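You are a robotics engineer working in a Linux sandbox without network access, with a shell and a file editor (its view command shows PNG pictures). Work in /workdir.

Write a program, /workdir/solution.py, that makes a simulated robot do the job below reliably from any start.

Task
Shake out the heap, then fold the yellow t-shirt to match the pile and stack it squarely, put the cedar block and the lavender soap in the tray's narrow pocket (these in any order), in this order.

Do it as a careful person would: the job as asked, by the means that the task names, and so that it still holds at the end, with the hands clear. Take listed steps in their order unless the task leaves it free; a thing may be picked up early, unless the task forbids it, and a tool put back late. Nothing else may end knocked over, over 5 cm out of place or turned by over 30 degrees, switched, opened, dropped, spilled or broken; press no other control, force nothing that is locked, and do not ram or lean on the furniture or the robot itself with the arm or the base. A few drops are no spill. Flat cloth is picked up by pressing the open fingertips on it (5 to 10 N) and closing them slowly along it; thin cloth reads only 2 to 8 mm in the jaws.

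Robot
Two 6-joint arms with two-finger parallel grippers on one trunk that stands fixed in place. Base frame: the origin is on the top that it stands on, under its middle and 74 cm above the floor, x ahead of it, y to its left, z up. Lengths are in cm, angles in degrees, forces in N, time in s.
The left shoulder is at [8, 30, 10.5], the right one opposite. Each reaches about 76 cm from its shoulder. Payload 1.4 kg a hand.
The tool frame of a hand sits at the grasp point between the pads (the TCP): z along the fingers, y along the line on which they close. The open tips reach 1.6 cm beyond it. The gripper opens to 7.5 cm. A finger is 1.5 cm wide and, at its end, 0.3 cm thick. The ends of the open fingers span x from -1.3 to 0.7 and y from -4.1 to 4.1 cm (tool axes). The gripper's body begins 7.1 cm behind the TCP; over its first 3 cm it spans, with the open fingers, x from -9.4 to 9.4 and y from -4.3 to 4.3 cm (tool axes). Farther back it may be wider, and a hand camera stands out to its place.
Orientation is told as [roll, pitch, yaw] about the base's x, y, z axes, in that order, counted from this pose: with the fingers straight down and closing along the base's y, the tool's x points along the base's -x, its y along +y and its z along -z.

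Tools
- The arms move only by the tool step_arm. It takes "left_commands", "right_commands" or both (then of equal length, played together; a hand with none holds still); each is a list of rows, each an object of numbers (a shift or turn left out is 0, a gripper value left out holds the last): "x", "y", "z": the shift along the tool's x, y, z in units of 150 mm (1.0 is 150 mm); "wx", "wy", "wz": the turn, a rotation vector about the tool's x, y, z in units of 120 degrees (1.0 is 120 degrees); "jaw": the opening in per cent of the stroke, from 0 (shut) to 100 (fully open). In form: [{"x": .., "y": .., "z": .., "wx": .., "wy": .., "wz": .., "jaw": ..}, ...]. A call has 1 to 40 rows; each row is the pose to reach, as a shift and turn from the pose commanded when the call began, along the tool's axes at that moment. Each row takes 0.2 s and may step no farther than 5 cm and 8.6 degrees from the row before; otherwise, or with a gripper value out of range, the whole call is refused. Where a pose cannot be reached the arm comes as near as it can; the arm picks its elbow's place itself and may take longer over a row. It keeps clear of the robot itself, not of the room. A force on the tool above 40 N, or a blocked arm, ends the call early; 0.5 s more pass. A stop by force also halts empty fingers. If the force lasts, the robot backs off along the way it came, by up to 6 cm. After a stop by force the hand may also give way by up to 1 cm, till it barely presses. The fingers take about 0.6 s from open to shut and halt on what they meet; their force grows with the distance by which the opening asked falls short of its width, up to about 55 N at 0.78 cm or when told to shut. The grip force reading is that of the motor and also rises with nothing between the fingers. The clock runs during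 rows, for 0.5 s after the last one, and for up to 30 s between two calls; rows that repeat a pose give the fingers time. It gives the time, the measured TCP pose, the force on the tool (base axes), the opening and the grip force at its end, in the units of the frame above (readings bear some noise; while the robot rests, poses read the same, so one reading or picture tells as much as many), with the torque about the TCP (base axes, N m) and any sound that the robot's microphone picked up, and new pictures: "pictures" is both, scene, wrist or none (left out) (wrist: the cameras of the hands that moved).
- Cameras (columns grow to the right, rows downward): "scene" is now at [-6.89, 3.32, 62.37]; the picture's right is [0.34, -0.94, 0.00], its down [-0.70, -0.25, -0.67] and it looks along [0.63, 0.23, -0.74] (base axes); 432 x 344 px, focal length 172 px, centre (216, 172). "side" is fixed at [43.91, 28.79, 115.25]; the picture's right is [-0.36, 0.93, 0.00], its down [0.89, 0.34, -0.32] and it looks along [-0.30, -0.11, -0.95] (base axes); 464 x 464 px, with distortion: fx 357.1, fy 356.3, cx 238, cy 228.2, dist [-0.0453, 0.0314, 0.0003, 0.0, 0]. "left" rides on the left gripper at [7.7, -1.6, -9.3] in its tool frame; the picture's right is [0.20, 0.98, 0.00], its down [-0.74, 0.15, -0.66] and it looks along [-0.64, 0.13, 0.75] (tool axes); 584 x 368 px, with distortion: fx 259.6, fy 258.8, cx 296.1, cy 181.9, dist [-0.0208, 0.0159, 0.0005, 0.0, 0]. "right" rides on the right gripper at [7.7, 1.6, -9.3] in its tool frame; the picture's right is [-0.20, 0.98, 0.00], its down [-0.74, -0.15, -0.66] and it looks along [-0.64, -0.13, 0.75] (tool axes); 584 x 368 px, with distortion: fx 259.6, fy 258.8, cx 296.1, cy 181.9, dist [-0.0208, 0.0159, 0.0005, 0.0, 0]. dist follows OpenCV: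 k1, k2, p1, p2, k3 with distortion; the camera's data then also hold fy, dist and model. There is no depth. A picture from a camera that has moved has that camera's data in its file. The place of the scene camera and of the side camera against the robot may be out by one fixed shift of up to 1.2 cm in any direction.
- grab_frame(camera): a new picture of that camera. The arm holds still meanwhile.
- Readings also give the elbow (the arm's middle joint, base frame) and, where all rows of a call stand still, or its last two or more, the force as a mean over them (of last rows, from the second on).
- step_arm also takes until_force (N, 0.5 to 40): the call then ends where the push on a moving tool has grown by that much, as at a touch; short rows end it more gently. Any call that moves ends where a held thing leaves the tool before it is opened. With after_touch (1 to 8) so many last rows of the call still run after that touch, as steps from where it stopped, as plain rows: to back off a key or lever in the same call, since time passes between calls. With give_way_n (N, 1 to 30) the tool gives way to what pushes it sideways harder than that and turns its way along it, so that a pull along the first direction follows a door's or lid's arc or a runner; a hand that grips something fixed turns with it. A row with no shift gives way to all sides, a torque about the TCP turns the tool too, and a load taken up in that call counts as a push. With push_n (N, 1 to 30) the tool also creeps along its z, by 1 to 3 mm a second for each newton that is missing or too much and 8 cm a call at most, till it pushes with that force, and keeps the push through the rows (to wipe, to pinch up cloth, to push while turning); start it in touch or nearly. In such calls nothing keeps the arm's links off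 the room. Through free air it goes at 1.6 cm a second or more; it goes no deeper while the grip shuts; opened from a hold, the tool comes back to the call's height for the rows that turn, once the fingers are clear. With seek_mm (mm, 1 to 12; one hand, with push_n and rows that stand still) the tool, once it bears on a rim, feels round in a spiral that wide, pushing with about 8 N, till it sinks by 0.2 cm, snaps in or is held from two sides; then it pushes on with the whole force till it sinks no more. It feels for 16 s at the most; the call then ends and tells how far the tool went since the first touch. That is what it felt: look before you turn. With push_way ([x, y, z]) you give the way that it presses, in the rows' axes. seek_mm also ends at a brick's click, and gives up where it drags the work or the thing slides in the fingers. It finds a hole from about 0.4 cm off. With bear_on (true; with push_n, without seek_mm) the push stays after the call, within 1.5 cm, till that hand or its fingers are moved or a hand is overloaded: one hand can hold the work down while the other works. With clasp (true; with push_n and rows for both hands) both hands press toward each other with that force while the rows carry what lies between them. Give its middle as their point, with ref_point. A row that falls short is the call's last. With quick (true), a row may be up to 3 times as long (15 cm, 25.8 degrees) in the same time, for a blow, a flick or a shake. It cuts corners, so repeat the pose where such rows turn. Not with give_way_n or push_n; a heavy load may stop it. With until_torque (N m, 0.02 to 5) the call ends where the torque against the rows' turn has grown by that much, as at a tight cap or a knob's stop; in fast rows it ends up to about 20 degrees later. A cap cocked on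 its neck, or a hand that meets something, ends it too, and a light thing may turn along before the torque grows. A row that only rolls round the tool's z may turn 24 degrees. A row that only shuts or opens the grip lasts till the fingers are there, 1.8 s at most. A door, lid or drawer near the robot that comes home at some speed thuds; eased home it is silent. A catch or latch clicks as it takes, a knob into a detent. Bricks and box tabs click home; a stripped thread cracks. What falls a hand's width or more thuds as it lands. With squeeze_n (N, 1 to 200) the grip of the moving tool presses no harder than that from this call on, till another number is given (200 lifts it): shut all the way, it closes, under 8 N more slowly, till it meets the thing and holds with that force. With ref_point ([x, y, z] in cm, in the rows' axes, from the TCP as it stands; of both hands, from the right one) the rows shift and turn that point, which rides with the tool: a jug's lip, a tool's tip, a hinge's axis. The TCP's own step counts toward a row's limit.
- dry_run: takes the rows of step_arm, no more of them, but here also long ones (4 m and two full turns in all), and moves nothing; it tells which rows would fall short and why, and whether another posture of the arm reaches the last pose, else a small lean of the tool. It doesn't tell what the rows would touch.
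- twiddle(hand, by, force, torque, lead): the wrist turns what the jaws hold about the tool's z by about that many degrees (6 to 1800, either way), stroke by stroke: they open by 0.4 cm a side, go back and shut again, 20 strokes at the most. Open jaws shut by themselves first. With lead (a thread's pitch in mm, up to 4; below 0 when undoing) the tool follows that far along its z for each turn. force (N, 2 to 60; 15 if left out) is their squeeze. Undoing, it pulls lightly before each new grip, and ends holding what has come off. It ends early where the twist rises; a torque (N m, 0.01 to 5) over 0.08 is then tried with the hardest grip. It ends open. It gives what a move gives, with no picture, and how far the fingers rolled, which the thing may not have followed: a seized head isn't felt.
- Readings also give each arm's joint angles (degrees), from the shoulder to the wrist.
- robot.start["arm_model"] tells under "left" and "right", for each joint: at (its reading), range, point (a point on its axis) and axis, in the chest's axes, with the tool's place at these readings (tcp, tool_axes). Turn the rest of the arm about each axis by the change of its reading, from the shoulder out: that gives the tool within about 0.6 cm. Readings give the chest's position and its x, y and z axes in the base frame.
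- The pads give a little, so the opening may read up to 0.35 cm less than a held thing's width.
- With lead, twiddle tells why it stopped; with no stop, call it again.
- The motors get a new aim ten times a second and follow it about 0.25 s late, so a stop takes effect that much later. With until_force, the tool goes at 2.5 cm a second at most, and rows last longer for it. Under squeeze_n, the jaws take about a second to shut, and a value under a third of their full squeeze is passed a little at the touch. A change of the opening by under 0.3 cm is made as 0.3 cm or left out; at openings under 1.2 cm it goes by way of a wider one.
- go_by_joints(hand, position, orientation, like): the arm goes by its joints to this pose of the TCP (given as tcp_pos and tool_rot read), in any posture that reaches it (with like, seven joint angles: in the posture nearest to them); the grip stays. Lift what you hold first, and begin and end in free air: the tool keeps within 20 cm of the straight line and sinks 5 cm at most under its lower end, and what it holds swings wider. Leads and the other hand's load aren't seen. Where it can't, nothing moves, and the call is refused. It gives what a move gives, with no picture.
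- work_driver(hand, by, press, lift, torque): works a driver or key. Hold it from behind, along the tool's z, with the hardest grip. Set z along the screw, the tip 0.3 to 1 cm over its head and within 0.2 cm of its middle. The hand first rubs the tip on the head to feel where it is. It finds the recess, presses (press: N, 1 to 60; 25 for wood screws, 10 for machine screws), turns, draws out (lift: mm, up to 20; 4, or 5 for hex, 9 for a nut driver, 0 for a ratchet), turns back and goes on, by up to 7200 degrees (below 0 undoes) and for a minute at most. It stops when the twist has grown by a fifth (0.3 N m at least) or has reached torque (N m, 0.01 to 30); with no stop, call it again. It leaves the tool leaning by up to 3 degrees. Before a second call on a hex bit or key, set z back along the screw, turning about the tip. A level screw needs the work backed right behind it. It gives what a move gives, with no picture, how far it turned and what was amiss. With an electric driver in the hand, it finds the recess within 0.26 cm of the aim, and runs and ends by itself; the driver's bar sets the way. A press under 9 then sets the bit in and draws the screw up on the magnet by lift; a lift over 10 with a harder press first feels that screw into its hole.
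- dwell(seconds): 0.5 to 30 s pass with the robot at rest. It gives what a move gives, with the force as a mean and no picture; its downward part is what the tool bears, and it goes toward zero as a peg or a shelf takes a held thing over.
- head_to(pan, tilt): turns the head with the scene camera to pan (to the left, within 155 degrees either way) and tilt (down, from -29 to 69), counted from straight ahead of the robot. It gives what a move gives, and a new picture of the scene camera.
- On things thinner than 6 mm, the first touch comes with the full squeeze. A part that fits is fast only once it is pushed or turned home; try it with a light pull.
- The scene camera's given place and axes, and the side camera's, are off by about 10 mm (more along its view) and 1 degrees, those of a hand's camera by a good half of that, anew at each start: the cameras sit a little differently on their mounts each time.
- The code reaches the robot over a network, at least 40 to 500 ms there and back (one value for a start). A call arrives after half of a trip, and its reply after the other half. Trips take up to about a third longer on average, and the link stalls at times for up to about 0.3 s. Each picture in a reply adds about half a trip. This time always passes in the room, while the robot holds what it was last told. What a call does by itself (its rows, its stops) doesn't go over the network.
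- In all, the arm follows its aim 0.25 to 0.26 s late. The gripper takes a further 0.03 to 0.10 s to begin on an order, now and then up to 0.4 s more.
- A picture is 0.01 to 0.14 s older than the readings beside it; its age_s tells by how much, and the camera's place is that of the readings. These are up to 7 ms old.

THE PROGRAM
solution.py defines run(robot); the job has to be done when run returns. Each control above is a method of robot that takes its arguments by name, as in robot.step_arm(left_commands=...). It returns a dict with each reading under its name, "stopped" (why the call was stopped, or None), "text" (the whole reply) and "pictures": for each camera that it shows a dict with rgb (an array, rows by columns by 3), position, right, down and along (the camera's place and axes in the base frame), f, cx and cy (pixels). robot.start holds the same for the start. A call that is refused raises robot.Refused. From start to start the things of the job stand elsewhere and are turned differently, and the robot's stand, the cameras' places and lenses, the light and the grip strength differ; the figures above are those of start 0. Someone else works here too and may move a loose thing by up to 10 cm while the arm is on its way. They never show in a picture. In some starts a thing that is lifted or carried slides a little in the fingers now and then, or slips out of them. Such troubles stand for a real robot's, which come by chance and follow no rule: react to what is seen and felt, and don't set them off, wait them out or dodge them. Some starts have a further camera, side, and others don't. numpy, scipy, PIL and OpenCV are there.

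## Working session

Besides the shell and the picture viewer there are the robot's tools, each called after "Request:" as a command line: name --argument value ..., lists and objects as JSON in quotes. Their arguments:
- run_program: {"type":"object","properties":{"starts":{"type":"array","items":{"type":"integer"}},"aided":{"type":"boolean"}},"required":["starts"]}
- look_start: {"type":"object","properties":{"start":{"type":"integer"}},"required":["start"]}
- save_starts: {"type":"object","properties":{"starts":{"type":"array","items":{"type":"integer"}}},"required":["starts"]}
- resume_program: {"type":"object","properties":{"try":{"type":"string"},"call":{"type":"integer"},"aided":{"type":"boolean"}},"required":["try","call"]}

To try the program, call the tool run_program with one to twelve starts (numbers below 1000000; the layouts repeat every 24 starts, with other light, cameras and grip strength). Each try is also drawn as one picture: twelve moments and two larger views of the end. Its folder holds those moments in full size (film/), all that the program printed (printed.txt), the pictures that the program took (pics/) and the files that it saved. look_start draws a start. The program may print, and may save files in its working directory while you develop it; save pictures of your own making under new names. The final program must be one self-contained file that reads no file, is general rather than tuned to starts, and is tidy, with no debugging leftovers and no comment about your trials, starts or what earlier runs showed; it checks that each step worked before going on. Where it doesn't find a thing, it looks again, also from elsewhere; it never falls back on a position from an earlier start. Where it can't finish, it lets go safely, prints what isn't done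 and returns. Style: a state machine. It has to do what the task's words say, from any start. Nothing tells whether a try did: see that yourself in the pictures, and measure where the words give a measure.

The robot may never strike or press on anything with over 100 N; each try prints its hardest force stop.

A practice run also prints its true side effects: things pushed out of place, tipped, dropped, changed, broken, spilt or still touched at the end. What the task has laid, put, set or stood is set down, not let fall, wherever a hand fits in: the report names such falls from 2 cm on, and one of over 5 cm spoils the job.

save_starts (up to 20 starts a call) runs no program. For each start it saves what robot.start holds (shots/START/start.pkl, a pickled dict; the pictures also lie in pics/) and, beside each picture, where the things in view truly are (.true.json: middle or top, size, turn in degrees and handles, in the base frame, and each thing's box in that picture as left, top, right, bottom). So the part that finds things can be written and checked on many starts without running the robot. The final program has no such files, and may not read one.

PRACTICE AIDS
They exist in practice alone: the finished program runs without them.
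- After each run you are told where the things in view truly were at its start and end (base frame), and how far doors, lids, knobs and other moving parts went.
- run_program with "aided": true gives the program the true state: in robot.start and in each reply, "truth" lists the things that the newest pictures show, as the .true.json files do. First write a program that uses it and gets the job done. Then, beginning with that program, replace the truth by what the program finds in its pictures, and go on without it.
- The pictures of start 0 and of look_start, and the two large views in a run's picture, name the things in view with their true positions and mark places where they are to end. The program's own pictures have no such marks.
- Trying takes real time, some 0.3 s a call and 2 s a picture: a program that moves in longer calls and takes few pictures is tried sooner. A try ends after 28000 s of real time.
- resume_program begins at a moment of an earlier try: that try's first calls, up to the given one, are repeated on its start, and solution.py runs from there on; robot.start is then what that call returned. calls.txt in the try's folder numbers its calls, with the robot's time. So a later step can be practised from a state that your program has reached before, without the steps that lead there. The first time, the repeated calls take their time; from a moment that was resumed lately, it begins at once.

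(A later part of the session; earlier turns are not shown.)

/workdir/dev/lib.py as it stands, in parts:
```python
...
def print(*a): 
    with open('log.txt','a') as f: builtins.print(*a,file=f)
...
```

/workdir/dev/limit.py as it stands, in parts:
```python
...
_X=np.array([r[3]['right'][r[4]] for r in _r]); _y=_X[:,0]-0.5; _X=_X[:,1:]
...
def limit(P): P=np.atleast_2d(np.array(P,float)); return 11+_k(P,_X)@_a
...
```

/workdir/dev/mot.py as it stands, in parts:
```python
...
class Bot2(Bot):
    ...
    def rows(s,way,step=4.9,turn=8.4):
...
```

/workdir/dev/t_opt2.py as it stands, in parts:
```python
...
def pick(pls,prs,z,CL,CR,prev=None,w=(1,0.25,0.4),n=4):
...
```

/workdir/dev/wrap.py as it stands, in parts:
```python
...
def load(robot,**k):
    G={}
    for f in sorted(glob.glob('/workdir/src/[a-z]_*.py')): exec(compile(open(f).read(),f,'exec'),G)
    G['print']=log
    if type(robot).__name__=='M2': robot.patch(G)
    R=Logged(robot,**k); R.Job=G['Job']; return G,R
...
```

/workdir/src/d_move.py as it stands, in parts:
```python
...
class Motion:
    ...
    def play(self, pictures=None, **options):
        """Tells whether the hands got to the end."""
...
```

View /workdir/runs/021_start196/film.png

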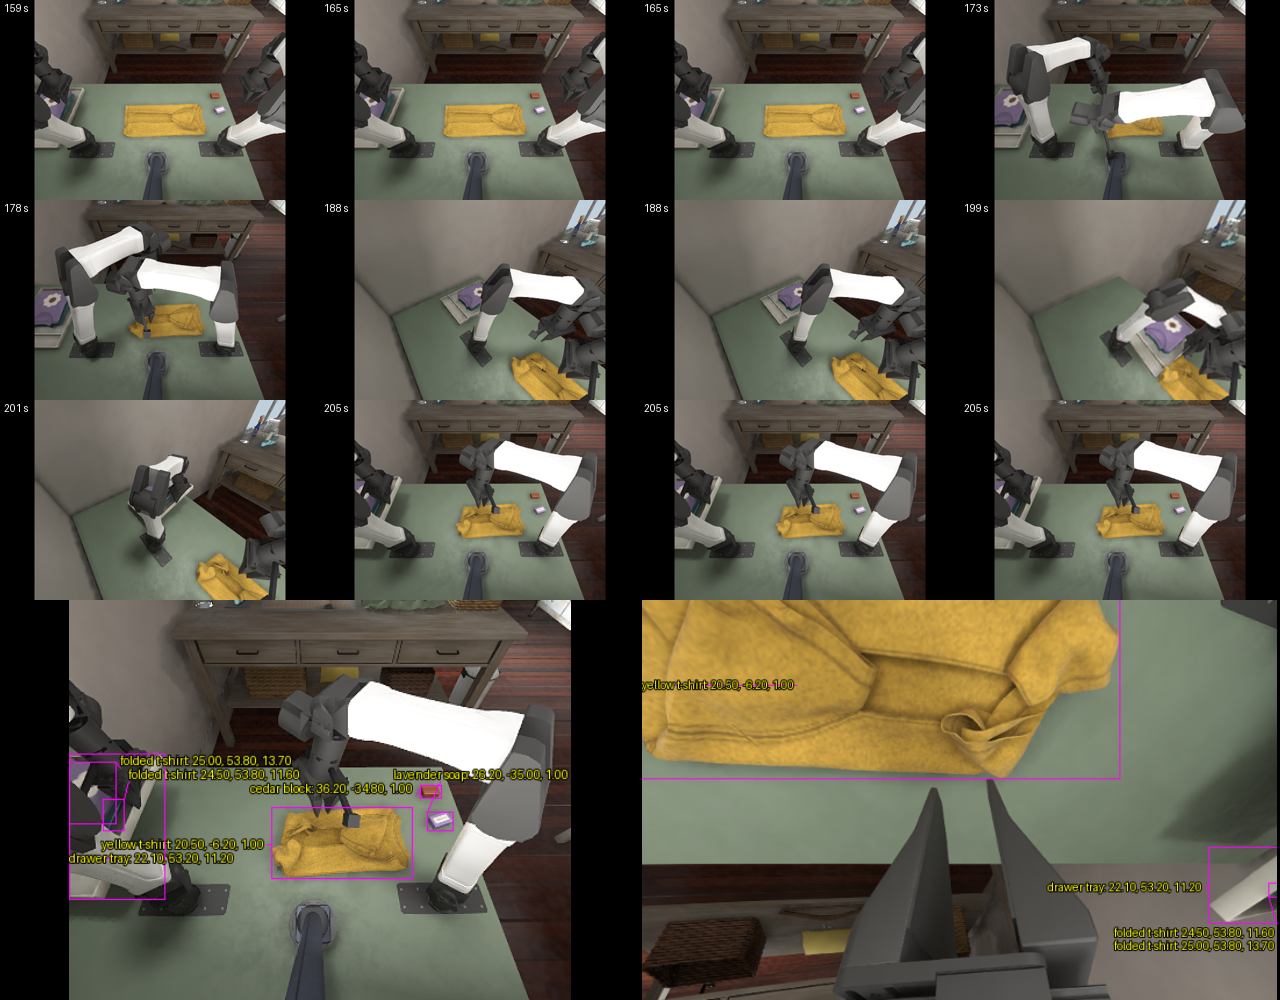

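```bash
cd /workdir
cat dev/t_opt.py dev/t_opt2.py dev/limit.py dev/G.py; grep -n "short\|gap" runs/019_start196/log.txt | cut -c1-200 | head -20; cat dev/exp019.py
```

```text
from t_map2 import *
from scipy.optimize import minimize
def dense(W,n=3):
    W=np.array(W); return np.vstack([W[:1]]+[np.linspace(a,b,n+1)[1:] for a,b in zip(W,W[1:])])
def clear(L,R):
    l,r=ev('left',L),ev('right',R)
    bent=[np.degrees(np.arccos(np.clip((e[0][:,:,2]*plain_axes(P)[:,:,2]).sum(1),-1,1))) for e,P in((l,L),(r,R))]
    return room(l[1],r[1]),np.minimum(l[2],r[2]),np.minimum(l[3],r[3]),bent,l,r
def solve(ways,A0,free,want,weight,it=40):
    """ways: list of (L,R) arrays n x 4 (x,y,z,baseyaw); A: n x 2 x 3"""
    A0=np.array(A0,float)
    def full(A): return [np.vstack([dense(np.c_[w[k][:,:3],A[:,k]+np.c_[w[k][:,3],0*A[:,k,:2]]]) for w in ways]) for k in(0,1)]
    def cost(v):
        A=A0.copy(); A[free]=v*20; g,o,j,b,_,_=clear(*full(A))
        return (np.maximum(5.5-g,0)**2+np.maximum(3-o,0)**2+0.1*np.maximum(2.5-j,0)**2+0.002*(b[0]**2+b[1]**2)).sum()/len(ways)+(((A-want)*weight)**2).sum()/1500+(np.diff(A,axis=0)**2).sum()/1500
    r=minimize(cost,A0[free]/20,method='L-BFGS-B',options=dict(maxiter=it,eps=2e-2)); A=A0.copy(); A[free]=r.x*20; A=np.round(A/5)*5
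    report(ways,A); return A
def report(ways,A):
    for w in ways:
        P=[np.c_[w[k][:,:3],A[:,k]+np.c_[w[k][:,3],0*A[:,k,:2]]] for k in(0,1)]; g,o,j,b,_,_=clear(dense(P[0]),dense(P[1]))
        print('min gap %.1f own %.1f jm %.0f'%(g.min(),o.min(),j.min()))
        if w is ways[0]:
            for i in range(len(A)): print('  ',P[0][i,:3],P[1][i,:3],A[i].ravel(),detail(P[0][i],P[1][i]))
if __name__=='__main__':
  if sys.argv[1]=='half':
    ways=[]
    for x,dy in((12,0),(12,-2),(16,1),(16,-2)):
        ys=np.array([15,10,-2,-14,-19.5,-23.5])+dy; zs=[2.4,10,15.5,11,4,4]
        ways.append([np.c_[np.full(6,x+d),ys,zs,np.zeros(6)] for d in(17.5,1.4)])
    A0=np.array([[(10,-25,0),(35,32,0)],[(5,-25,0),(30,30,0)],[(0,-25,0),(15,25,0)],[(-10,-25,0),(0,20,0)],[(-15,-25,0),(-15,10,0)],[(-15,-25,0),(-15,5,0)]],float)
    free=np.ones(A0.shape,bool); free[0,:,2]=False
    W=np.ones(A0.shape)*(0.3,0.1,0.2); W[[0,4,5]]*=3
    print(solve(ways,A0,free,0*A0,W).reshape(-1,6).astype(int).tolist())
  else:
    ways=[]
    for x,dy,px,py in((12,0,32.7,15.5),(12,-2,31.5,17),(16,1,34,14.5)):
        M=np.array([(x+9.45,-4+dy,2.4,0),(x+10.5,-6+dy,9,0),(x+12,-11+dy,18,10),(25,-12+dy,26,30),(22,-2,27.5,70),(px-14.5,py,26.5,90),(px-8,py,24,90),(px+2,py,17,90),(px+7.5,py,9.5,90),(px+9.5,py,8,90),(px+13.5,py,8.5,90)])
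        ways.append([np.c_[M[:,:2]+s*8.1*np.array([heading(a) for a in M[:,3]]),M[:,2:]] for s in(1,-1)])
    A0=np.array([[(10,-22,0),(30,30,0)]]*11,float)
    for i in range(3,11): A0[i]=[(-20,-10,-15),(-20,25,-15)] if i<8 else [(-20,-15,0),(-20,15,0)]
    free=np.ones(A0.shape,bool); free[0,:,2]=False
    W=np.ones(A0.shape)*(0.3,0.1,0.1); W[[0,9,10]]*=3; want=0*A0; want[9:,:,2]=20
    print(solve(ways,A0,free,want,W).reshape(-1,6).astype(int).tolist())
from t_chk import *
cam=np.isin(N,['cam','rod']); C=cam[:,None]|cam[None]; up=(np.array(N)=='upper')[:,None]&(np.array(N)=='wrist')[None]
NEED=np.where(C,4.0,np.where(up,3.0,4.5))
def pick(pls,prs,z,CL,CR,prev=None,w=(1,0.25,0.4),n=4):
    o={}
    for h,ps,Cc in(('left',pls,CL),('right',prs,CR)):
        Cc=np.array(list(itertools.product(*Cc)),float); B=[];pen=((Cc*w)**2).sum(1)/1500
        for p in ps:
            P=np.c_[np.tile([*p,z],(len(Cc),1)),Cc]; e=ev(h,P); B.append(e[1])
            bent=np.degrees(np.arccos(np.clip((e[0][:,:,2]*plain_axes(P)[:,:,2]).sum(1),-1,1)))
            pen=pen+np.maximum(2-e[3],0)**2+bent**2/200
            if h=='right' and z<13: pen=pen+np.maximum(2-(P[:,0]-limit(P[:,1:])),0)**2
        k=np.argsort(pen)[:150]; o[h]=(Cc[k],[b[k] for b in B],pen[k])
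    l,r=o['left'],o['right']; T=l[2][:,None]+r[2][None]
    for a,b in zip(l[1],r[1]):
        for i in range(len(a)):
            D=np.linalg.norm(a[i][None,:,None,:3]-b[:,None,:,:3],axis=-1)-a[i][None,:,None,3]-b[:,None,:,3]
            T[i]+=np.maximum((NEED-D).max((1,2)),0)**2
    for f in np.argsort(T.ravel())[:n]:
        i,j=np.unravel_index(f,T.shape); print('  %.2f'%T[i,j],l[0][i],r[0][j],detail([*pls[0],z,*l[0][i]],[*prs[0],z,*r[0][j]]))
Y=np.arange(-50,51,10);Pi=np.arange(-30,46,7.5)
for tag,y,z,lr,rr in(('hem',15,2.4,(0,),(0,)),('hem',13,2.4,(0,),(0,)),('up',9,10,(-30,-15,0),(0,15)),('top',-2,15.5,(-30,-15,0),(0,15)),('land',-21,4,(-40,-25,-10),(-8,0)),('land',-25,4,(-40,-25,-10),(-8,0))):
    print(tag,y); cases=((12.5,1),(15.5,0),(12.5,-1))
    pick([(x+17.5,y+d) for x,d in cases],[(x+1.4,y+d) for x,d in cases],z,(Y,Pi,lr),(Y,Pi,rr),n=3)
"""GP fit of the planner's least x for the right hand (run 020): limit(y,z,yaw,pitch,roll)"""
import pickle,numpy as np,shutil,os
if not os.path.exists('/workdir/dev/rec.pkl'): shutil.copy('/tmp/rec.pkl','/workdir/dev/rec.pkl')
_r=[r for r in pickle.load(open('/workdir/dev/rec.pkl','rb')) if r[1]==1 and ('body' in r[0] or r[0]=='none')]
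_X=np.array([r[3]['right'][r[4]] for r in _r]); _y=_X[:,0]-0.5; _X=_X[:,1:]
_L=np.array([8,14,25,35,35.])
_k=lambda A,B: (lambda d:(1+1.732*d)*np.exp(-1.732*d))(np.linalg.norm((A[:,None]-B[None])/_L,axis=-1))*16
_Ki=np.linalg.inv(_k(_X,_X)+0.3*np.eye(len(_X))); _a=_Ki@(_y-11)
def limit(P): P=np.atleast_2d(np.array(P,float)); return 11+_k(P,_X)@_a
if __name__=='__main__':
    print('LOO rms',np.sqrt(np.mean((_a/np.diag(_Ki))**2)))
    np.set_printoptions(precision=0,suppress=True,linewidth=200)
    yaws=np.arange(-30,61,10)
    for y,z,ps,rolls in((-24,4,(-15,0,15),(-10,0)),(-20,4,(-15,0,15),(0,)),(-4,3,(10,20,30,40),(0,)),(4,10,(10,20,30),(0,)),(10,8,(10,20,30),(0,)),(15,3,(0,10,20,30,40),(0,))):
        print('y',y,'yaws',yaws)
        for r in rolls:
            for p in ps: print('    pitch %3d roll %3d'%(p,r),limit([(y,z,w,p,r) for w in yaws]))
import glob,numpy as np
G={}
for f in sorted(glob.glob('/workdir/src/[a-z]_*.py')): exec(compile(open(f).read(),f,'exec'),G)
globals().update({k:v for k,v in G.items() if not k.startswith('__')})
from body import spheres
POLE=np.array([[0,0,z] for z in range(0,60,3)],float)
def arm(h,q,auto=True):
    q=np.array(q,float); R=(tool_axes(h,q[None]) if auto else plain_axes(q[None]))[0]; S=spheres(h,q[:3],R)
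    C=np.array([s[0] for s in S]); r=np.array([s[1] for s in S]); N=np.array([s[2] for s in S])
    hand=np.isin(N,['motor','rail','fingers','camera','rod','wrist']); own=np.isin(N,['base','upper'])
    me=(np.linalg.norm(C[hand][:,None]-C[own],axis=-1)-r[hand][:,None]-r[own]).min()
    pole=(np.linalg.norm(C[:,None]-POLE,axis=-1)-r[:,None]-3).min()
    return dict(C=C,r=r,N=N,own=min(me,pole),jm=float(joint_margin(h,q[:3],R)),lean=np.degrees(np.arccos(-R[2,2])),q=q,R=R)
def gap(a,b,name=False):
    D=np.linalg.norm(a['C'][:,None]-b['C'],axis=-1)-a['r'][:,None]-b['r']; i,j=np.unravel_index(D.argmin(),D.shape)
    return (round(D.min(),1),str(a['N'][i]),str(b['N'][j])) if name else D.min()
7:   gap 1.5 row 7 own 3.1 row 5 of 19
9:   gap 3.4 row 2 own -1.1 row 12 of 23
12:   gap 4.4 row 0 own -0.7 row 5 of 24
14:   > right hand out of reach, approached as far as the arm can: row 5 (row 5: the arm would meet the robot's body; short by 1.4 cm and 0.0 degrees)
21:   gap 2.0 row 20 own -0.7 row 5 of 40
23:   > left hand out of reach, approached as far as the arm can: row 19 (row 19: the arm would meet the other arm; short by 1.9 cm and 4.0 degrees)
24:   > right hand out of reach, approached as far as the arm can: row 19 (row 19: the arm would meet the other arm; short by 1.1 cm and 2.0 degrees)
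26:A hand fell short of its way.
28:   gap -0.1 row 3 own 1.2 row 3 of 36
def snap(self):
    self.robot.grab_frame(camera="scene")
def fold_half(self):
    plan, mask = self.shirt(1.0)
    points = plan.points(mask)
    near, near_edge = side_line(points, vec(-1, 0), (-16, 14))
    far, far_edge = side_line(points, vec(1, 0), (-14, 16))
    out = unit(far - near)
    along = left_of(out)
    collar, hem = np.quantile(points @ along, (0.002, 0.998))
    sides = np.quantile(points[np.abs(points @ along - hem) < 5] @ out, (0.005, 0.995))
    line = collar + self.size[0] - 0.7
    grips, ends = {}, {}
    for hand, side, inward, yaw, p1, y2, p2 in zip(("left", "right"), sides[::-1], (-1, 1), (20, 15), (-22, 5), (15, 0), (-22, 18)):
        across = side + inward * 1.4
        reach = (points[np.abs(points @ out - across - 0.5 * inward) < 0.6] @ along).max()
        place = across * out + (reach - 0.9) * along
        grips[hand] = pose(place, PRESS, bearing(out) + yaw, p1)
        ends[hand] = pose(place - (2 * (place @ along - line) - 3.5) * along, 3.9, bearing(out) + y2, p2, 20 * (hand == "right"))
    grips = eased(grips, stiffness=(2, 1, 6))[0]
    for g in grips.values():
        g[:2] -= TIPS * np.sin(np.radians(g[4])) * heading(g[3])
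    print({h: g.round(1) for h, g in grips.items()})
    way = arc(grips, ends, 0.7)
    first = {"right": grips["right"] + (3, -12, 6, 0, 0, 0), "left": grips["left"] + (6, 6, 6, 0, 0, 0)}
    self.pinch(grips, gap=3.6, height=4.5, first=first)
    self.follow(way, 22); snap(self)
    m = self.move().jaw(2.5).wait(3).by(y=-4, z=-0.3, speed=10).by(z=4)
    self.aside(m.ease({"right": pose((20, -24), 12), "left": pose((37, 5), 14, 30)}, 24))
    return "flip"
def flip(self):
    plan, mask = self.shirt(1.5)
    points = plan.points(mask)
    middle = points.mean(0)
    normal, edge = side_line(points, vec(0, 1), (-middle[0] - 7, -middle[0] + 7))
    out = -left_of(normal)
    sides = np.quantile(points[points @ normal > edge - 6] @ out, (0.005, 0.995))
    length = edge - np.quantile(points @ normal, 0.002)
    gap, roll = 6.0, 22
    grips = {hand: pose(side * out + inward * 1.8 * out + (edge - 1.4) * normal, 1.7, bearing(out) + yaw, pitch, -roll)
             for hand, side, inward, yaw, pitch in zip(("left", "right"), sides[::-1], (-1, 1), (-20, -20), (-15, 15))}
    grips = eased(grips, stiffness=(2, 1, 3))[0]
    for g in grips.values():
        g[:2] -= TIPS * np.sin(np.radians(g[4])) * heading(g[3])
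    print("flip", {h: g.round(1) for h, g in grips.items()}, length)
    up = lambda dz: {hand: grip + (0, 0.3 * dz, dz, 0, 0, 0) for hand, grip in grips.items()}
    m = self.move().jaw(gap).travel({"right": up(7)["right"] + (3, -10, 0, 0, 0, 0), "left": up(7)["left"] + (5, 12, 0, 0, 0, 0)})
    m.to(up(6)).wait(1).to(up(3)).to(up(1.3)).to(grips).wait(2).jaw(0).by(z=-0.5).by(z=-0.5).wait(4).play()
    span = np.linalg.norm((grips["left"] - grips["right"])[:2]) + 0.8
    mid = (grips["left"] + grips["right"])[:2] / 2
    both = lambda p, z, a, lean=0: {h: pose(vec(*p) + SIDE[h] * span / 2 * heading(a), z, a - 25, -12 * SIDE[h], lean) for h in HANDS}
    m = self.move().ease(both(mid + (0, -2), 8, 0, -15), 12).ease(both(mid + (1, -8), 17, 0), 15).ease(both(mid + (3, -10), 25, 10), 15).ease(both((25, -2), 27, 45), 15).ease(both((19, 5), 26, 90), 15)
    self.carry(m.wait(2)); snap(self)
    hang = length - 1
    m = self.move()
    for s, z in ((18, hang + 1), (25, 0.85 * hang), (32, 0.55 * hang), (38, 5.5), (42, 3.6)):
        m.ease(both((s, 5), z, 90, 0 if s < 30 else 15), 12)
    self.carry(m.wait(1)); snap(self)
    self.aside(self.move().jaw(4).wait(3).by(x=3.5, z=0.5, speed=10).by(z=5).ease({"left": pose((38, 26), 12, 10), "right": pose((38, -8), 12, 10)}))
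    return None
Job.fold_half, Job.flip = fold_half, flip
```

```bash
cd /workdir/dev; cat t_map2.py; python3 limit.py | head -40; python3 - <<'E'
import pickle,numpy as np
r=pickle.load(open('/workdir/dev/rec.pkl','rb')); print(len(r)); print(r[0])
from limit import _X,_y,limit
m=(np.abs(_X[:,0])<9)
np.set_printoptions(precision=1,suppress=True)
print(np.c_[_y,_X][m][np.argsort(-_y[m])][:25])
print(limit([(3.6,12.5,19,33,8)]))
E
```

```text
from t_map import *
np.set_printoptions(precision=0,suppress=True)
def names(hand):
    return ['base']*2+['upper']*5+['elbow']*2+['fore']*5+['wrist']*3+['m','m','rail','rail','rail','rail','fing','tip','rod','rod','cam']
N=names(0)
def detail(L,R):
    l,r=ev('left',np.array([L],float)),ev('right',np.array([R],float))
    a,b=l[1][0],r[1][0]
    D=np.linalg.norm(a[:,None,:3]-b[None,:,:3],axis=-1)-a[:,None,3]-b[None,:,3]
    k=np.dstack(np.unravel_index(np.argsort(D.ravel()),D.shape))[0]; seen=[];o=[]
    for i,j in k:
        if (N[i],N[j]) not in seen: seen.append((N[i],N[j])); o.append('%s-%s %.1f'%(N[i],N[j],D[i,j]))
        if len(o)==3: break
    lean=lambda ax: np.degrees(np.arcsin(ax[0][:2,2]))
    return ', '.join(o)+' | own %.1f %.1f | jm %.0f %.0f'%(l[2][0],r[2][0],l[3][0],r[3][0])+' point %s %s'%(lean(l[0]),lean(r[0]))
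if __name__=='__main__':
  for x in (12,15):
    for tag,y,yaws,rolls in (('hem',16,(-30,-15,0,15,30),(-25,-12,0,8)),('hem',13,(-30,-15,0,15,30),(-25,-12,0,8)),('flip',-3,(-30,-15,0,15,30),(-20,-10,0)),('land',-22,(-30,-15,0,15,30),(0,15))):
        L,R=(x+17.5,y),(x+1.4,y)
        s,a,b,l,r=best(L,R,2.5,0,yaws,(-30,-15,0,15,30),rolls)
        print(x,tag,y,'%.1f'%s,a,b,detail([*L,2.5,*a],[*R,2.5,*b]))
  print(detail([28.8,16.7,2.4,31.7,-30.7,1.2],[13.1,15.5,2.6,4.2,-1.4,2.3]))
  print(detail([29.0,-3.8,2.9,-13.5,-23.8,-24.1],[13.4,-3.9,1.9,-32.3,24.5,-24.6]))
  print(detail([28.8,-4.2,3.4,-13.5,-25.8,-24.1],[13.3,-4.7,3.1,-36,19,-21]))
LOO rms 1.7353596913198701
y -24 yaws [-30 -20 -10   0  10  20  30  40  50  60]
    pitch -15 roll -10 [14. 13. 12. 11. 11. 12. 15. 18. 19. 18.]
    pitch   0 roll -10 [15. 14. 13. 12. 11. 16. 20. 22. 23. 20.]
    pitch  15 roll -10 [16. 15. 15. 15. 17. 21. 24. 25. 23. 20.]
    pitch -15 roll   0 [15. 14. 13. 12. 12. 15. 16. 18. 18. 17.]
    pitch   0 roll   0 [16. 15. 14. 14. 13. 17. 20. 21. 21. 19.]
    pitch  15 roll   0 [17. 16. 15. 18. 20. 23. 25. 24. 22. 19.]
y -20 yaws [-30 -20 -10   0  10  20  30  40  50  60]
    pitch -15 roll   0 [13. 13. 12. 11. 10. 10.  9.  9. 13. 14.]
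    pitch   0 roll   0 [15. 14. 13. 12. 10. 11. 13. 14. 17. 16.]
    pitch  15 roll   0 [15. 15. 14. 13. 12. 15. 20. 22. 20. 17.]
y -4 yaws [-30 -20 -10   0  10  20  30  40  50  60]
    pitch  10 roll   0 [11. 12. 12. 10.  8.  8.  9.  9.  9.  9.]
    pitch  20 roll   0 [12. 14. 14. 12.  9.  8.  9.  9.  9.  9.]
    pitch  30 roll   0 [14. 16. 17. 15. 12. 10.  9. 10. 10.  9.]
    pitch  40 roll   0 [15. 17. 18. 17. 14. 11. 11. 11. 12. 11.]
y 4 yaws [-30 -20 -10   0  10  20  30  40  50  60]
    pitch  10 roll   0 [7. 6. 6. 7. 6. 7. 8. 6. 5. 6.]
    pitch  20 roll   0 [ 8.  7.  6.  7.  6.  8. 10.  7.  5.  6.]
    pitch  30 roll   0 [ 9.  8.  7.  8.  7. 10. 12.  9.  6.  6.]
y 10 yaws [-30 -20 -10   0  10  20  30  40  50  60]
    pitch  10 roll   0 [6. 5. 5. 4. 4. 3. 3. 5. 7. 7.]
    pitch  20 roll   0 [7. 5. 5. 3. 3. 3. 4. 8. 9. 8.]
    pitch  30 roll   0 [10.  7.  5.  3.  3.  5.  7. 11. 11. 10.]
y 15 yaws [-30 -20 -10   0  10  20  30  40  50  60]
    pitch   0 roll   0 [ 7.  7.  8. 10.  9.  8.  7.  7.  9. 10.]
    pitch  10 roll   0 [ 7.  6.  7.  9. 10.  8.  7.  7.  9. 11.]
    pitch  20 roll   0 [ 8.  7.  7.  9. 10.  9.  8.  8. 10. 12.]
    pitch  30 roll   0 [10.  8.  7.  8. 10. 10.  8.  8. 11. 12.]
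    pitch  40 roll   0 [13. 11.  9.  8.  9.  9.  8.  8. 11. 12.]
890
('the arm would meet the other arm', 2, {('base', 'base'): np.float64(48.35293938388765), ('base', 'upper'): np.float64(36.611633110887695), ('base', 'elbow'): np.float64(33.60229094973388), ('base', 'fore'): np.float64(14.193255442618888), ('base', 'wrist'): np.float64(5.076696817153801), ('base', 'm'): np.float64(9.588653784607121), ('base', 'rail'): np.float64(8.972512378679188), ('base', 'fing'): np.float64(10.431947742758581), ('base', 'tip'): np.float64(11.757534305268258), ('base', 'rod'): np.float64(6.659365281054728), ('base', 'cam'): np.float64(4.884646716376626), ('upper', 'base'): np.float64(49.36111437358585), ('upper', 'upper'): np.float64(33.664163424637614), ('upper', 'elbow'): np.float64(27.08410940004125), ('upper', 'fore'): np.float64(5.2833515231089185), ('upper', 'wrist'): np.float64(0.19772028073225512), ('upper', 'm'): np.float64(7.6208684415369845), ('upper', 'rail'): np.float64(9.095604344432509), ('upper', 'fing'): np.float64(11.41264127014459), ('upper', 'tip'): np.float64(13.688182555493732), ('upper', 'rod'): np.float64(8.691217760263502), ('upper', 'cam'): np.float64(7.91447013175428), ('elbow', 'base'): np.float64(51.43084084693269), ('elbow', 'upper'): np.float64(32.82758528299168), ('elbow', 'elbow'): np.float64(25.451952137285602), ('elbow', 'fore'): np.float64(5.8897846154857545), ('elbow', 'wrist'): np.float64(8.059889505732313), ('elbow', 'm'): np.float64(13.200358746666097), ('elbow', 'rail'): np.float64(16.641630551489893), ('elbow', 'fing'): np.float64(21.094068522775405), ('elbow', 'tip'): np.float64(25.171860789075055), ('elbow', 'rod'): np.float64(21.173585140507328), ('elbow', 'cam'): np.float64(23.444741571442847), ('fore', 'base'): np.float64(53.168688333482926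), ('fore', 'upper'): np.float64(35.31332112201076), ('fore', 'elbow'): np.float64(27.744577104087707), ('fore', 'fore'): np.float64(11.45615118500157), ('fore', 'wrist'): np.float64(14.328000329301085), ('fore', 'm'): np.float64(17.941908130814774), ('fore', 'rail'): np.float64(19.349592513188604), ('fore', 'fing'): np.float64(23.885481359464045), ('fore', 'tip'): np.float64(27.456752696314908), ('fore', 'rod'): np.float64(26.628399183680543), ('fore', 'cam'): np.float64(30.086566837080902), ('wrist', 'base'): np.float64(52.362141020793985), ('wrist', 'upper'): np.float64(40.26887671688925), ('wrist', 'elbow'): np.float64(36.90701589238033), ('wrist', 'fore'): np.float64(22.924521767683633), ('wrist', 'wrist'): np.float64(19.917102838163043), ('wrist', 'm'): np.float64(19.804372193607843), ('wrist', 'rail'): np.float64(18.36070088649092), ('wrist', 'fing'): np.float64(21.48106321436853), ('wrist', 'tip'): np.float64(23.63713740748864), ('wrist', 'rod'): np.float64(27.00490989037392), ('wrist', 'cam'): np.float64(31.50307890474955), ('m', 'base'): np.float64(50.048988145787554), ('m', 'upper'): np.float64(39.790904641131746), ('m', 'elbow'): np.float64(37.08681752316465), ('m', 'fore'): np.float64(23.328089541337405), ('m', 'wrist'): np.float64(19.531970355210902), ('m', 'm'): np.float64(18.00674075754247), ('m', 'rail'): np.float64(16.25455434600194), ('m', 'fing'): np.float64(18.441883055371136), ('m', 'tip'): np.float64(19.9094575124707), ('m', 'rod'): np.float64(24.6106016638684), ('m', 'cam'): np.float64(28.986384254205696), ('rail', 'base'): np.float64(48.22860711159512), ('rail', 'upper'): np.float64(38.36292367539942), ('rail', 'elbow'): np.float64(35.79333908412013), ('rail', 'fore'): np.float64(22.870162936892235), ('rail', 'wrist'): np.float64(18.268960574739005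), ('rail', 'm'): np.float64(16.0354172256871), ('rail', 'rail'): np.float64(14.191395679972722), ('rail', 'fing'): np.float64(16.1213139680357), ('rail', 'tip'): np.float64(17.46877600283501), ('rail', 'rod'): np.float64(22.48655190239176), ('rail', 'cam'): np.float64(26.883404705295828), ('fing', 'base'): np.float64(47.76732577042464), ('fing', 'upper'): np.float64(39.139087014994814), ('fing', 'elbow'): np.float64(36.83157083693747), ('fing', 'fore'): np.float64(24.65838297472894), ('fing', 'wrist'): np.float64(19.48346400272479), ('fing', 'm'): np.float64(16.51991220789937), ('fing', 'rail'): np.float64(14.584200100118473), ('fing', 'fing'): np.float64(15.743007578335963), ('fing', 'tip'): np.float64(16.513783134185662), ('fing', 'rod'): np.float64(22.419475141971287), ('fing', 'cam'): np.float64(26.59695271138903), ('tip', 'base'): np.float64(46.261448643552846), ('tip', 'upper'): np.float64(38.75665532131836), ('tip', 'elbow'): np.float64(36.71772857402819), ('tip', 'fore'): np.float64(25.433999752920148), ('tip', 'wrist'): np.float64(19.81072955811807), ('tip', 'm'): np.float64(15.872582562098641), ('tip', 'rail'): np.float64(13.893336193450484), ('tip', 'fing'): np.float64(14.21399057310106), ('tip', 'tip'): np.float64(14.42322133428027), ('tip', 'rod'): np.float64(21.168046920996996), ('tip', 'cam'): np.float64(25.129637051880547), ('rod', 'base'): np.float64(45.09081004343408), ('rod', 'upper'): np.float64(33.776167985153904), ('rod', 'elbow'): np.float64(31.00823230766461), ('rod', 'fore'): np.float64(17.584410487323506), ('rod', 'wrist'): np.float64(13.6227172257227), ('rod', 'm'): np.float64(11.0174686542864), ('rod', 'rail'): np.float64(9.235288646947527), ('rod', 'fing'): np.float64(12.146455345432756), ('rod', 'tip'): np.float64(14.413016813856935), ('rod',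 'rod'): np.float64(18.176091395256517), ('rod', 'cam'): np.float64(22.973426071976302), ('cam', 'base'): np.float64(41.76283087155683), ('cam', 'upper'): np.float64(29.801556339119326), ('cam', 'elbow'): np.float64(26.952822624119865), ('cam', 'fore'): np.float64(13.361893440860097), ('cam', 'wrist'): np.float64(9.45301657823285), ('cam', 'm'): np.float64(6.772854764402972), ('cam', 'rail'): np.float64(5.047982480243962), ('cam', 'fing'): np.float64(8.592821531933001), ('cam', 'tip'): np.float64(11.401654483532266), ('cam', 'rod'): np.float64(14.344527318330103), ('cam', 'cam'): np.float64(19.32765670442305)}, {'left': array([[ 39.11663224,  18.094573  ,   9.        ,  19.66215563,
        -17.72402591,  -6.75609468],
       [ 39.11663224,  18.094573  ,   3.        ,  19.66215563,
        -17.72402591,  -6.75609468],
       [ 38.11663224,  17.76123966,   3.        ,  19.66215563,
        -17.72402591,  -6.75609468],
       [ 37.11663224,  17.42790633,   3.        ,  19.66215563,
        -17.72402591,  -6.75609468],
       [ 36.11663224,  17.094573  ,   3.        ,  19.66215563,
        -17.72402591,  -6.75609468],
       [ 35.11663224,  16.76123966,   3.        ,  19.66215563,
        -17.72402591,  -6.75609468],
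       [ 34.11663224,  16.42790633,   3.        ,  19.66215563,
        -17.72402591,  -6.75609468],
       [ 33.11663224,  16.094573  ,   3.        ,  19.66215563,
        -17.72402591,  -6.75609468],
       [ 32.11663224,  15.76123966,   3.        ,  19.66215563,
        -17.72402591,  -6.75609468],
       [ 31.11663224,  15.42790633,   3.        ,  19.66215563,
        -17.72402591,  -6.75609468],
       [ 30.11663224,  15.094573  ,   3.        ,  19.66215563,
        -17.72402591,  -6.75609468],
       [ 29.11663224,  14.76123966,   3.        ,  19.66215563,
        -17.72402591,  -6.75609468],
       [ 28.11663224,  14.42790633,   3.        ,  19.66215563,
        -17.72402591,  -6.75609468],
       [ 27.11663224,  14.094573  ,   3.        ,  19.66215563,
        -17.72402591,  -6.75609468],
       [ 26.11663224,  13.76123966,   3.        ,  19.66215563,
        -17.72402591,  -6.75609468],
       [ 25.11663224,  13.42790633,   3.        ,  19.66215563,
        -17.72402591,  -6.75609468],
       [ 24.11663224,  13.094573  ,   3.        ,  19.66215563,
        -17.72402591,  -6.75609468]]), 'right': array([[ 15.51663224,  10.094573  ,   9.        , -22.93306651,
         23.90808989,   0.        ],
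       [ 15.51663224,  10.094573  ,   3.        , -22.93306651,
         23.90808989,   0.        ],
       [ 15.51663224,  10.694573  ,   3.        , -22.93306651,
         23.90808989,   0.        ],
       [ 15.51663224,  11.294573  ,   3.        , -22.93306651,
         23.90808989,   0.        ],
       [ 15.51663224,  11.894573  ,   3.        , -22.93306651,
         23.90808989,   0.        ],
       [ 15.51663224,  12.494573  ,   3.        , -22.93306651,
         23.90808989,   0.        ],
       [ 15.51663224,  13.094573  ,   3.        , -22.93306651,
         23.90808989,   0.        ],
       [ 15.51663224,  13.694573  ,   3.        , -22.93306651,
         23.90808989,   0.        ],
       [ 15.51663224,  14.294573  ,   3.        , -22.93306651,
         23.90808989,   0.        ],
       [ 15.51663224,  14.894573  ,   3.        , -22.93306651,
         23.90808989,   0.        ],
       [ 15.51663224,  15.494573  ,   3.        , -22.93306651,
         23.90808989,   0.        ],
       [ 15.51663224,  16.094573  ,   3.        , -22.93306651,
         23.90808989,   0.        ],
       [ 15.51663224,  16.694573  ,   3.        , -22.93306651,
         23.90808989,   0.        ],
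       [ 15.51663224,  17.294573  ,   3.        , -22.93306651,
         23.90808989,   0.        ],
       [ 15.51663224,  17.894573  ,   3.        , -22.93306651,
         23.90808989,   0.        ],
       [ 15.51663224,  18.494573  ,   3.        , -22.93306651,
         23.90808989,   0.        ],
       [ 15.51663224,  19.094573  ,   3.        , -22.93306651,
         23.90808989,   0.        ]])}, 7, np.float64(9.13429532704464))
[[ 17.5  -4.5   4.7 -14.2  41.1  13.8]
 [ 17.5   0.2   3.    4.7  30.2   4.1]
 [ 17.5   4.8   4.6  22.5  40.3   2. ]
 [ 17.5  -3.6   6.1  -4.   40.4  12.7]
 [ 16.5  -4.8   4.2 -16.3  41.5  -2.7]
 [ 16.5   5.9   4.2  12.6  33.2  12.5]
 [ 16.5   5.4   7.4  19.3  38.5   7.6]
 [ 16.5   4.1   3.1  34.7  26.7  -1.3]
 [ 16.5   1.9   2.5  17.9  28.8   9.6]
 [ 16.5  -1.9   4.8 -17.5  33.1   7.4]
 [ 16.5  -7.    3.   51.2  40.3  12.1]
 [ 16.5  -3.9   2.9   4.9  38.9   4.1]
 [ 15.5   3.4   3.3  16.   21.3   5.3]
 [ 15.5   5.6   5.   35.9  39.4   6.6]
 [ 15.5  -2.4   2.8  -9.8  25.7  -4.1]
 [ 15.5   7.5   3.6  24.9  26.5   4.7]
 [ 15.5  -1.5   8.4  -0.2  38.5  11.4]
 [ 14.5   3.4   3.2  41.6  40.   -0.2]
 [ 14.5   1.8   9.    0.4  37.1   4.9]
 [ 14.5   1.9   3.5  -1.   19.2   8.1]
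 [ 13.5   8.7   2.8  26.8  19.7  12.9]
 [ 13.5   8.5   3.3  49.6  40.7   8.2]
 [ 13.5  -4.7   9.3  -7.5  33.6   7.9]
 [ 13.5   7.7   6.7  35.6  28.4  -2. ]
 [ 13.5   0.9   3.8  -0.6  18.4   4.8]]
[11.4]
```

```bash
cd /workdir/dev; cat t_map.py | head -20; sed -i '/^Y=np.arange/,$d' t_opt2.py; cat > t_opt3.py <<'E'
from t_opt2 import *
Y=np.arange(-50,51,10);Pi=np.arange(-30,31,7.5)
dy=float(sys.argv[1])
for tag,y,z,lr,rr in(('hem',21,2.4,(0,),(0,)),('up',16,10,(-30,-15,0),(0,15)),('top',3,15.5,(-30,-15,0),(0,15)),('down',-11,10,(-40,-25,-10),(-8,0,8)),('land',-16.5,4,(-40,-25,-10,0),(-8,0,10)),('sweep',-19,4,(-40,-25,-10,0),(-8,0,10)),('take',0.5,2.4,(-8,0),(0,))):
    print(tag,y+dy); cases=((17,1.5),(19,0),(17,-1.5))
    pick([(x+17.5,y+d+dy) for x,d in cases],[(x+1.4,y+d+dy) for x,d in cases],z,(Y,Pi,lr),(Y,Pi,rr),n=2)
E
(python3 t_opt3.py 0 > /tmp/o0.txt &) ; python3 t_opt3.py -3 > /tmp/o3.txt; sleep 5; cat /tmp/o0.txt /tmp/o3.txt
```

```text
import glob,numpy as np,itertools,sys
G={}
for f in sorted(glob.glob('/workdir/src/[a-d]_*.py')): exec(compile(open(f).read(),f,'exec'),G)
exec(open('/workdir/dev/bulk.py').read(),G); globals().update(G)
def ev(hand,P):
    ax=tool_axes(hand,P); b=bulk(hand,P[:,:3],ax)
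    own=np.minimum(room(b[:,14:],b[:,:7]),room(b,POLE)); jm=joint_margin(hand,P[:,:3],ax)
    return ax,b,own,jm
def best(pl,pr,z,base=0,yaws=(-20,-10,0,10,20),pits=(-25,-12,0,12,25),rolls=(0,)):
    C=np.array(list(itertools.product(yaws,pits,rolls)),float)
    o={}
    for h,p in(('left',pl),('right',pr)):
        P=np.c_[np.tile([*p,z],(len(C),1)),C+(base,0,0)]; o[h]=(P,)+ev(h,P)
    g=room(o['left'][2][:,None],o['right'][2][None])
    s=np.minimum(g-2.5,np.minimum(o['left'][3][:,None],o['right'][3][None]))
    s=np.where((o['left'][4][:,None]>1)&(o['right'][4][None]>1),s,-9)
    i,j=np.unravel_index((np.minimum(s,3.5)-1e-4*((C**2).sum(1)[:,None]+(C**2).sum(1)[None])).argmax(),s.shape)
    lean=lambda h,k: np.degrees(np.arcsin(o[h][1][k][:,2]@np.r_[heading(base+90),0]))
    return s[i,j],C[i],C[j],lean('left',i),lean('right',j)
if __name__=='__main__':
hem 21.0
  2.13 [50.  8.  0.] [20. 15.  0.] upper-wrist 2.9, cam-rail 3.8, base-cam 4.4 | own 18.0 10.6 | jm 38 2 point [5. 6.] [15. 10.]
  2.19 [-50.  22.   0.] [20. 22.  0.] upper-wrist 2.7, base-rail 4.2, fore-fore 4.4 | own 12.4 10.0 | jm 47 7 point [ 14. -17.] [21.  9.]
up 16.0
  0.21 [-10.   8. -30.] [ 0. 22. 15.] cam-rail 4.4, elbow-wrist 4.5, upper-wrist 4.7 | own 11.7 13.1 | jm 28 30 point [  1. -31.] [22. 15.]
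  0.22 [-10.  15. -30.] [ 0. 22. 15.] cam-rail 4.4, cam-fing 4.9, fore-wrist 5.8 | own 11.9 13.1 | jm 36 30 point [  8. -32.] [22. 15.]
top 3.0
  0.14 [  0. -15. -30.] [ 0. 30.  0.] cam-rail 4.4, elbow-wrist 4.6, cam-m 6.6 | own 13.2 7.3 | jm 7 11 point [-13. -30.] [30.  0.]
  0.15 [  0. -15. -30.] [ 0. 22. 15.] cam-rail 4.6, cam-m 6.5, cam-fing 7.3 | own 13.2 7.7 | jm 7 29 point [-13. -30.] [22. 15.]
down -11.0
  0.18 [-10.   0. -25.] [ 0. 30.  8.] cam-rail 4.4, cam-fing 6.1, cam-m 6.4 | own 18.5 9.2 | jm 19 36 point [ -4. -25.] [30.  8.]
  0.18 [-10.   8. -25.] [ 0. 30.  8.] cam-rail 4.1, cam-fing 5.1, cam-m 5.9 | own 20.7 9.2 | jm 30 36 point [  2. -26.] [30.  8.]
land -16.5
  0.18 [-10.   8. -25.] [ 0. 30. 10.] cam-rail 4.3, cam-fing 5.2, cam-m 6.1 | own 20.8 4.9 | jm 33 24 point [  2. -26.] [29. 10.]
  0.19 [-10.  15. -25.] [ 0. 30. 10.] cam-rail 4.0, cam-fing 4.4, cam-tip 5.5 | own 20.7 4.9 | jm 44 24 point [  9. -27.] [29. 10.]
sweep -19.0
  0.19 [-10.  15. -25.] [ 0. 30. 10.] cam-rail 4.0, cam-fing 4.4, cam-tip 5.5 | own 20.5 2.6 | jm 35 21 point [  9. -27.] [29. 10.]
  0.20 [  0. -15. -40.] [ 0. 15. 10.] cam-rail 4.2, cam-m 5.7, cam-wrist 5.9 | own 20.9 2.6 | jm 33 29 point [-11. -40.] [15. 10.]
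take 0.5
  0.20 [ 10. -22.  -8.] [10. 30.  0.] cam-rail 5.0, elbow-wrist 7.2, cam-m 7.3 | own 16.3 0.6 | jm 11 49 point [-20. -12.] [29.  5.]
  0.20 [ 10. -22.  -8.] [-10.  30.   0.] cam-rail 5.0, upper-wrist 6.2, elbow-wrist 6.8 | own 16.3 1.6 | jm 11 32 point [-20. -12.] [29. -5.]
hem 18.0
  1.61 [-40.  30.   0.] [20. 30.  0.] upper-wrist 2.6, fore-wrist 4.6, base-rail 5.0 | own 10.9 10.2 | jm 40 33 point [ 23. -19.] [28. 10.]
  1.69 [-40.  22.   0.] [20. 22.  0.] upper-wrist 3.5, cam-rail 3.7, fore-fore 4.2 | own 11.1 10.9 | jm 48 24 point [ 17. -14.] [21.  8.]
up 13.0
  0.16 [  0.   0. -30.] [ 0. 30. 15.] cam-rail 4.1, cam-fing 5.3, elbow-wrist 5.6 | own 13.0 9.9 | jm 29 38 point [  0. -30.] [29. 15.]
  0.16 [  0.  -8. -30.] [ 0. 30. 15.] cam-rail 4.7, elbow-wrist 4.7, upper-wrist 5.0 | own 12.3 9.9 | jm 21 38 point [ -6. -30.] [29. 15.]
top 0.0
  0.14 [  0. -15. -30.] [ 0. 30.  0.] cam-rail 4.4, elbow-wrist 6.3, cam-m 6.6 | own 14.3 6.5 | jm 8 13 point [-13. -30.] [30.  0.]
  0.15 [  0. -15. -30.] [ 0. 22. 15.] cam-rail 4.6, cam-m 6.5, cam-fing 7.3 | own 14.3 7.6 | jm 8 30 point [-13. -30.] [22. 15.]
down -14.0
  0.18 [-10.   8. -25.] [ 0. 30.  8.] cam-rail 4.1, cam-fing 5.1, cam-m 5.9 | own 20.8 7.8 | jm 26 35 point [  2. -26.] [30.  8.]
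  0.20 [  0.  -8. -40.] [ 0. 22.  8.] cam-rail 4.2, cam-m 5.9, cam-fing 6.0 | own 21.0 8.4 | jm 42 32 point [ -6. -40.] [22.  8.]
land -19.5
  0.19 [-10.  15. -25.] [ 0. 30. 10.] cam-rail 4.0, cam-fing 4.4, cam-tip 5.5 | own 20.4 2.2 | jm 32 21 point [  9. -27.] [29. 10.]
  0.20 [  0. -15. -40.] [ 0. 15. 10.] cam-rail 4.2, cam-m 5.7, cam-wrist 5.9 | own 20.9 2.2 | jm 31 28 point [-11. -40.] [15. 10.]
sweep -22.0
  0.28 [  0.  -8. -40.] [-10.  30.   0.] cam-rail 4.3, cam-m 6.1, cam-fing 6.1 | own 20.5 3.3 | jm 29 25 point [ -6. -40.] [29. -5.]
  0.28 [  0. -15. -40.] [ 0. 30. -8.] cam-rail 4.4, cam-m 6.4, cam-fing 7.0 | own 20.2 2.5 | jm 20 27 point [-11. -40.] [30. -8.]
take -2.5
  0.21 [ 10. -22.  -8.] [10. 30.  0.] cam-rail 5.0, cam-m 7.3, elbow-wrist 7.6 | own 16.9 1.2 | jm 8 51 point [-20. -12.] [29.  5.]
  0.32 [ 20. -30.  -8.] [ 0. 15.  0.] cam-rail 4.0, cam-m 5.9, elbow-wrist 6.0 | own 18.0 3.1 | jm 10 40 point [-25. -17.] [15.  0.]
```

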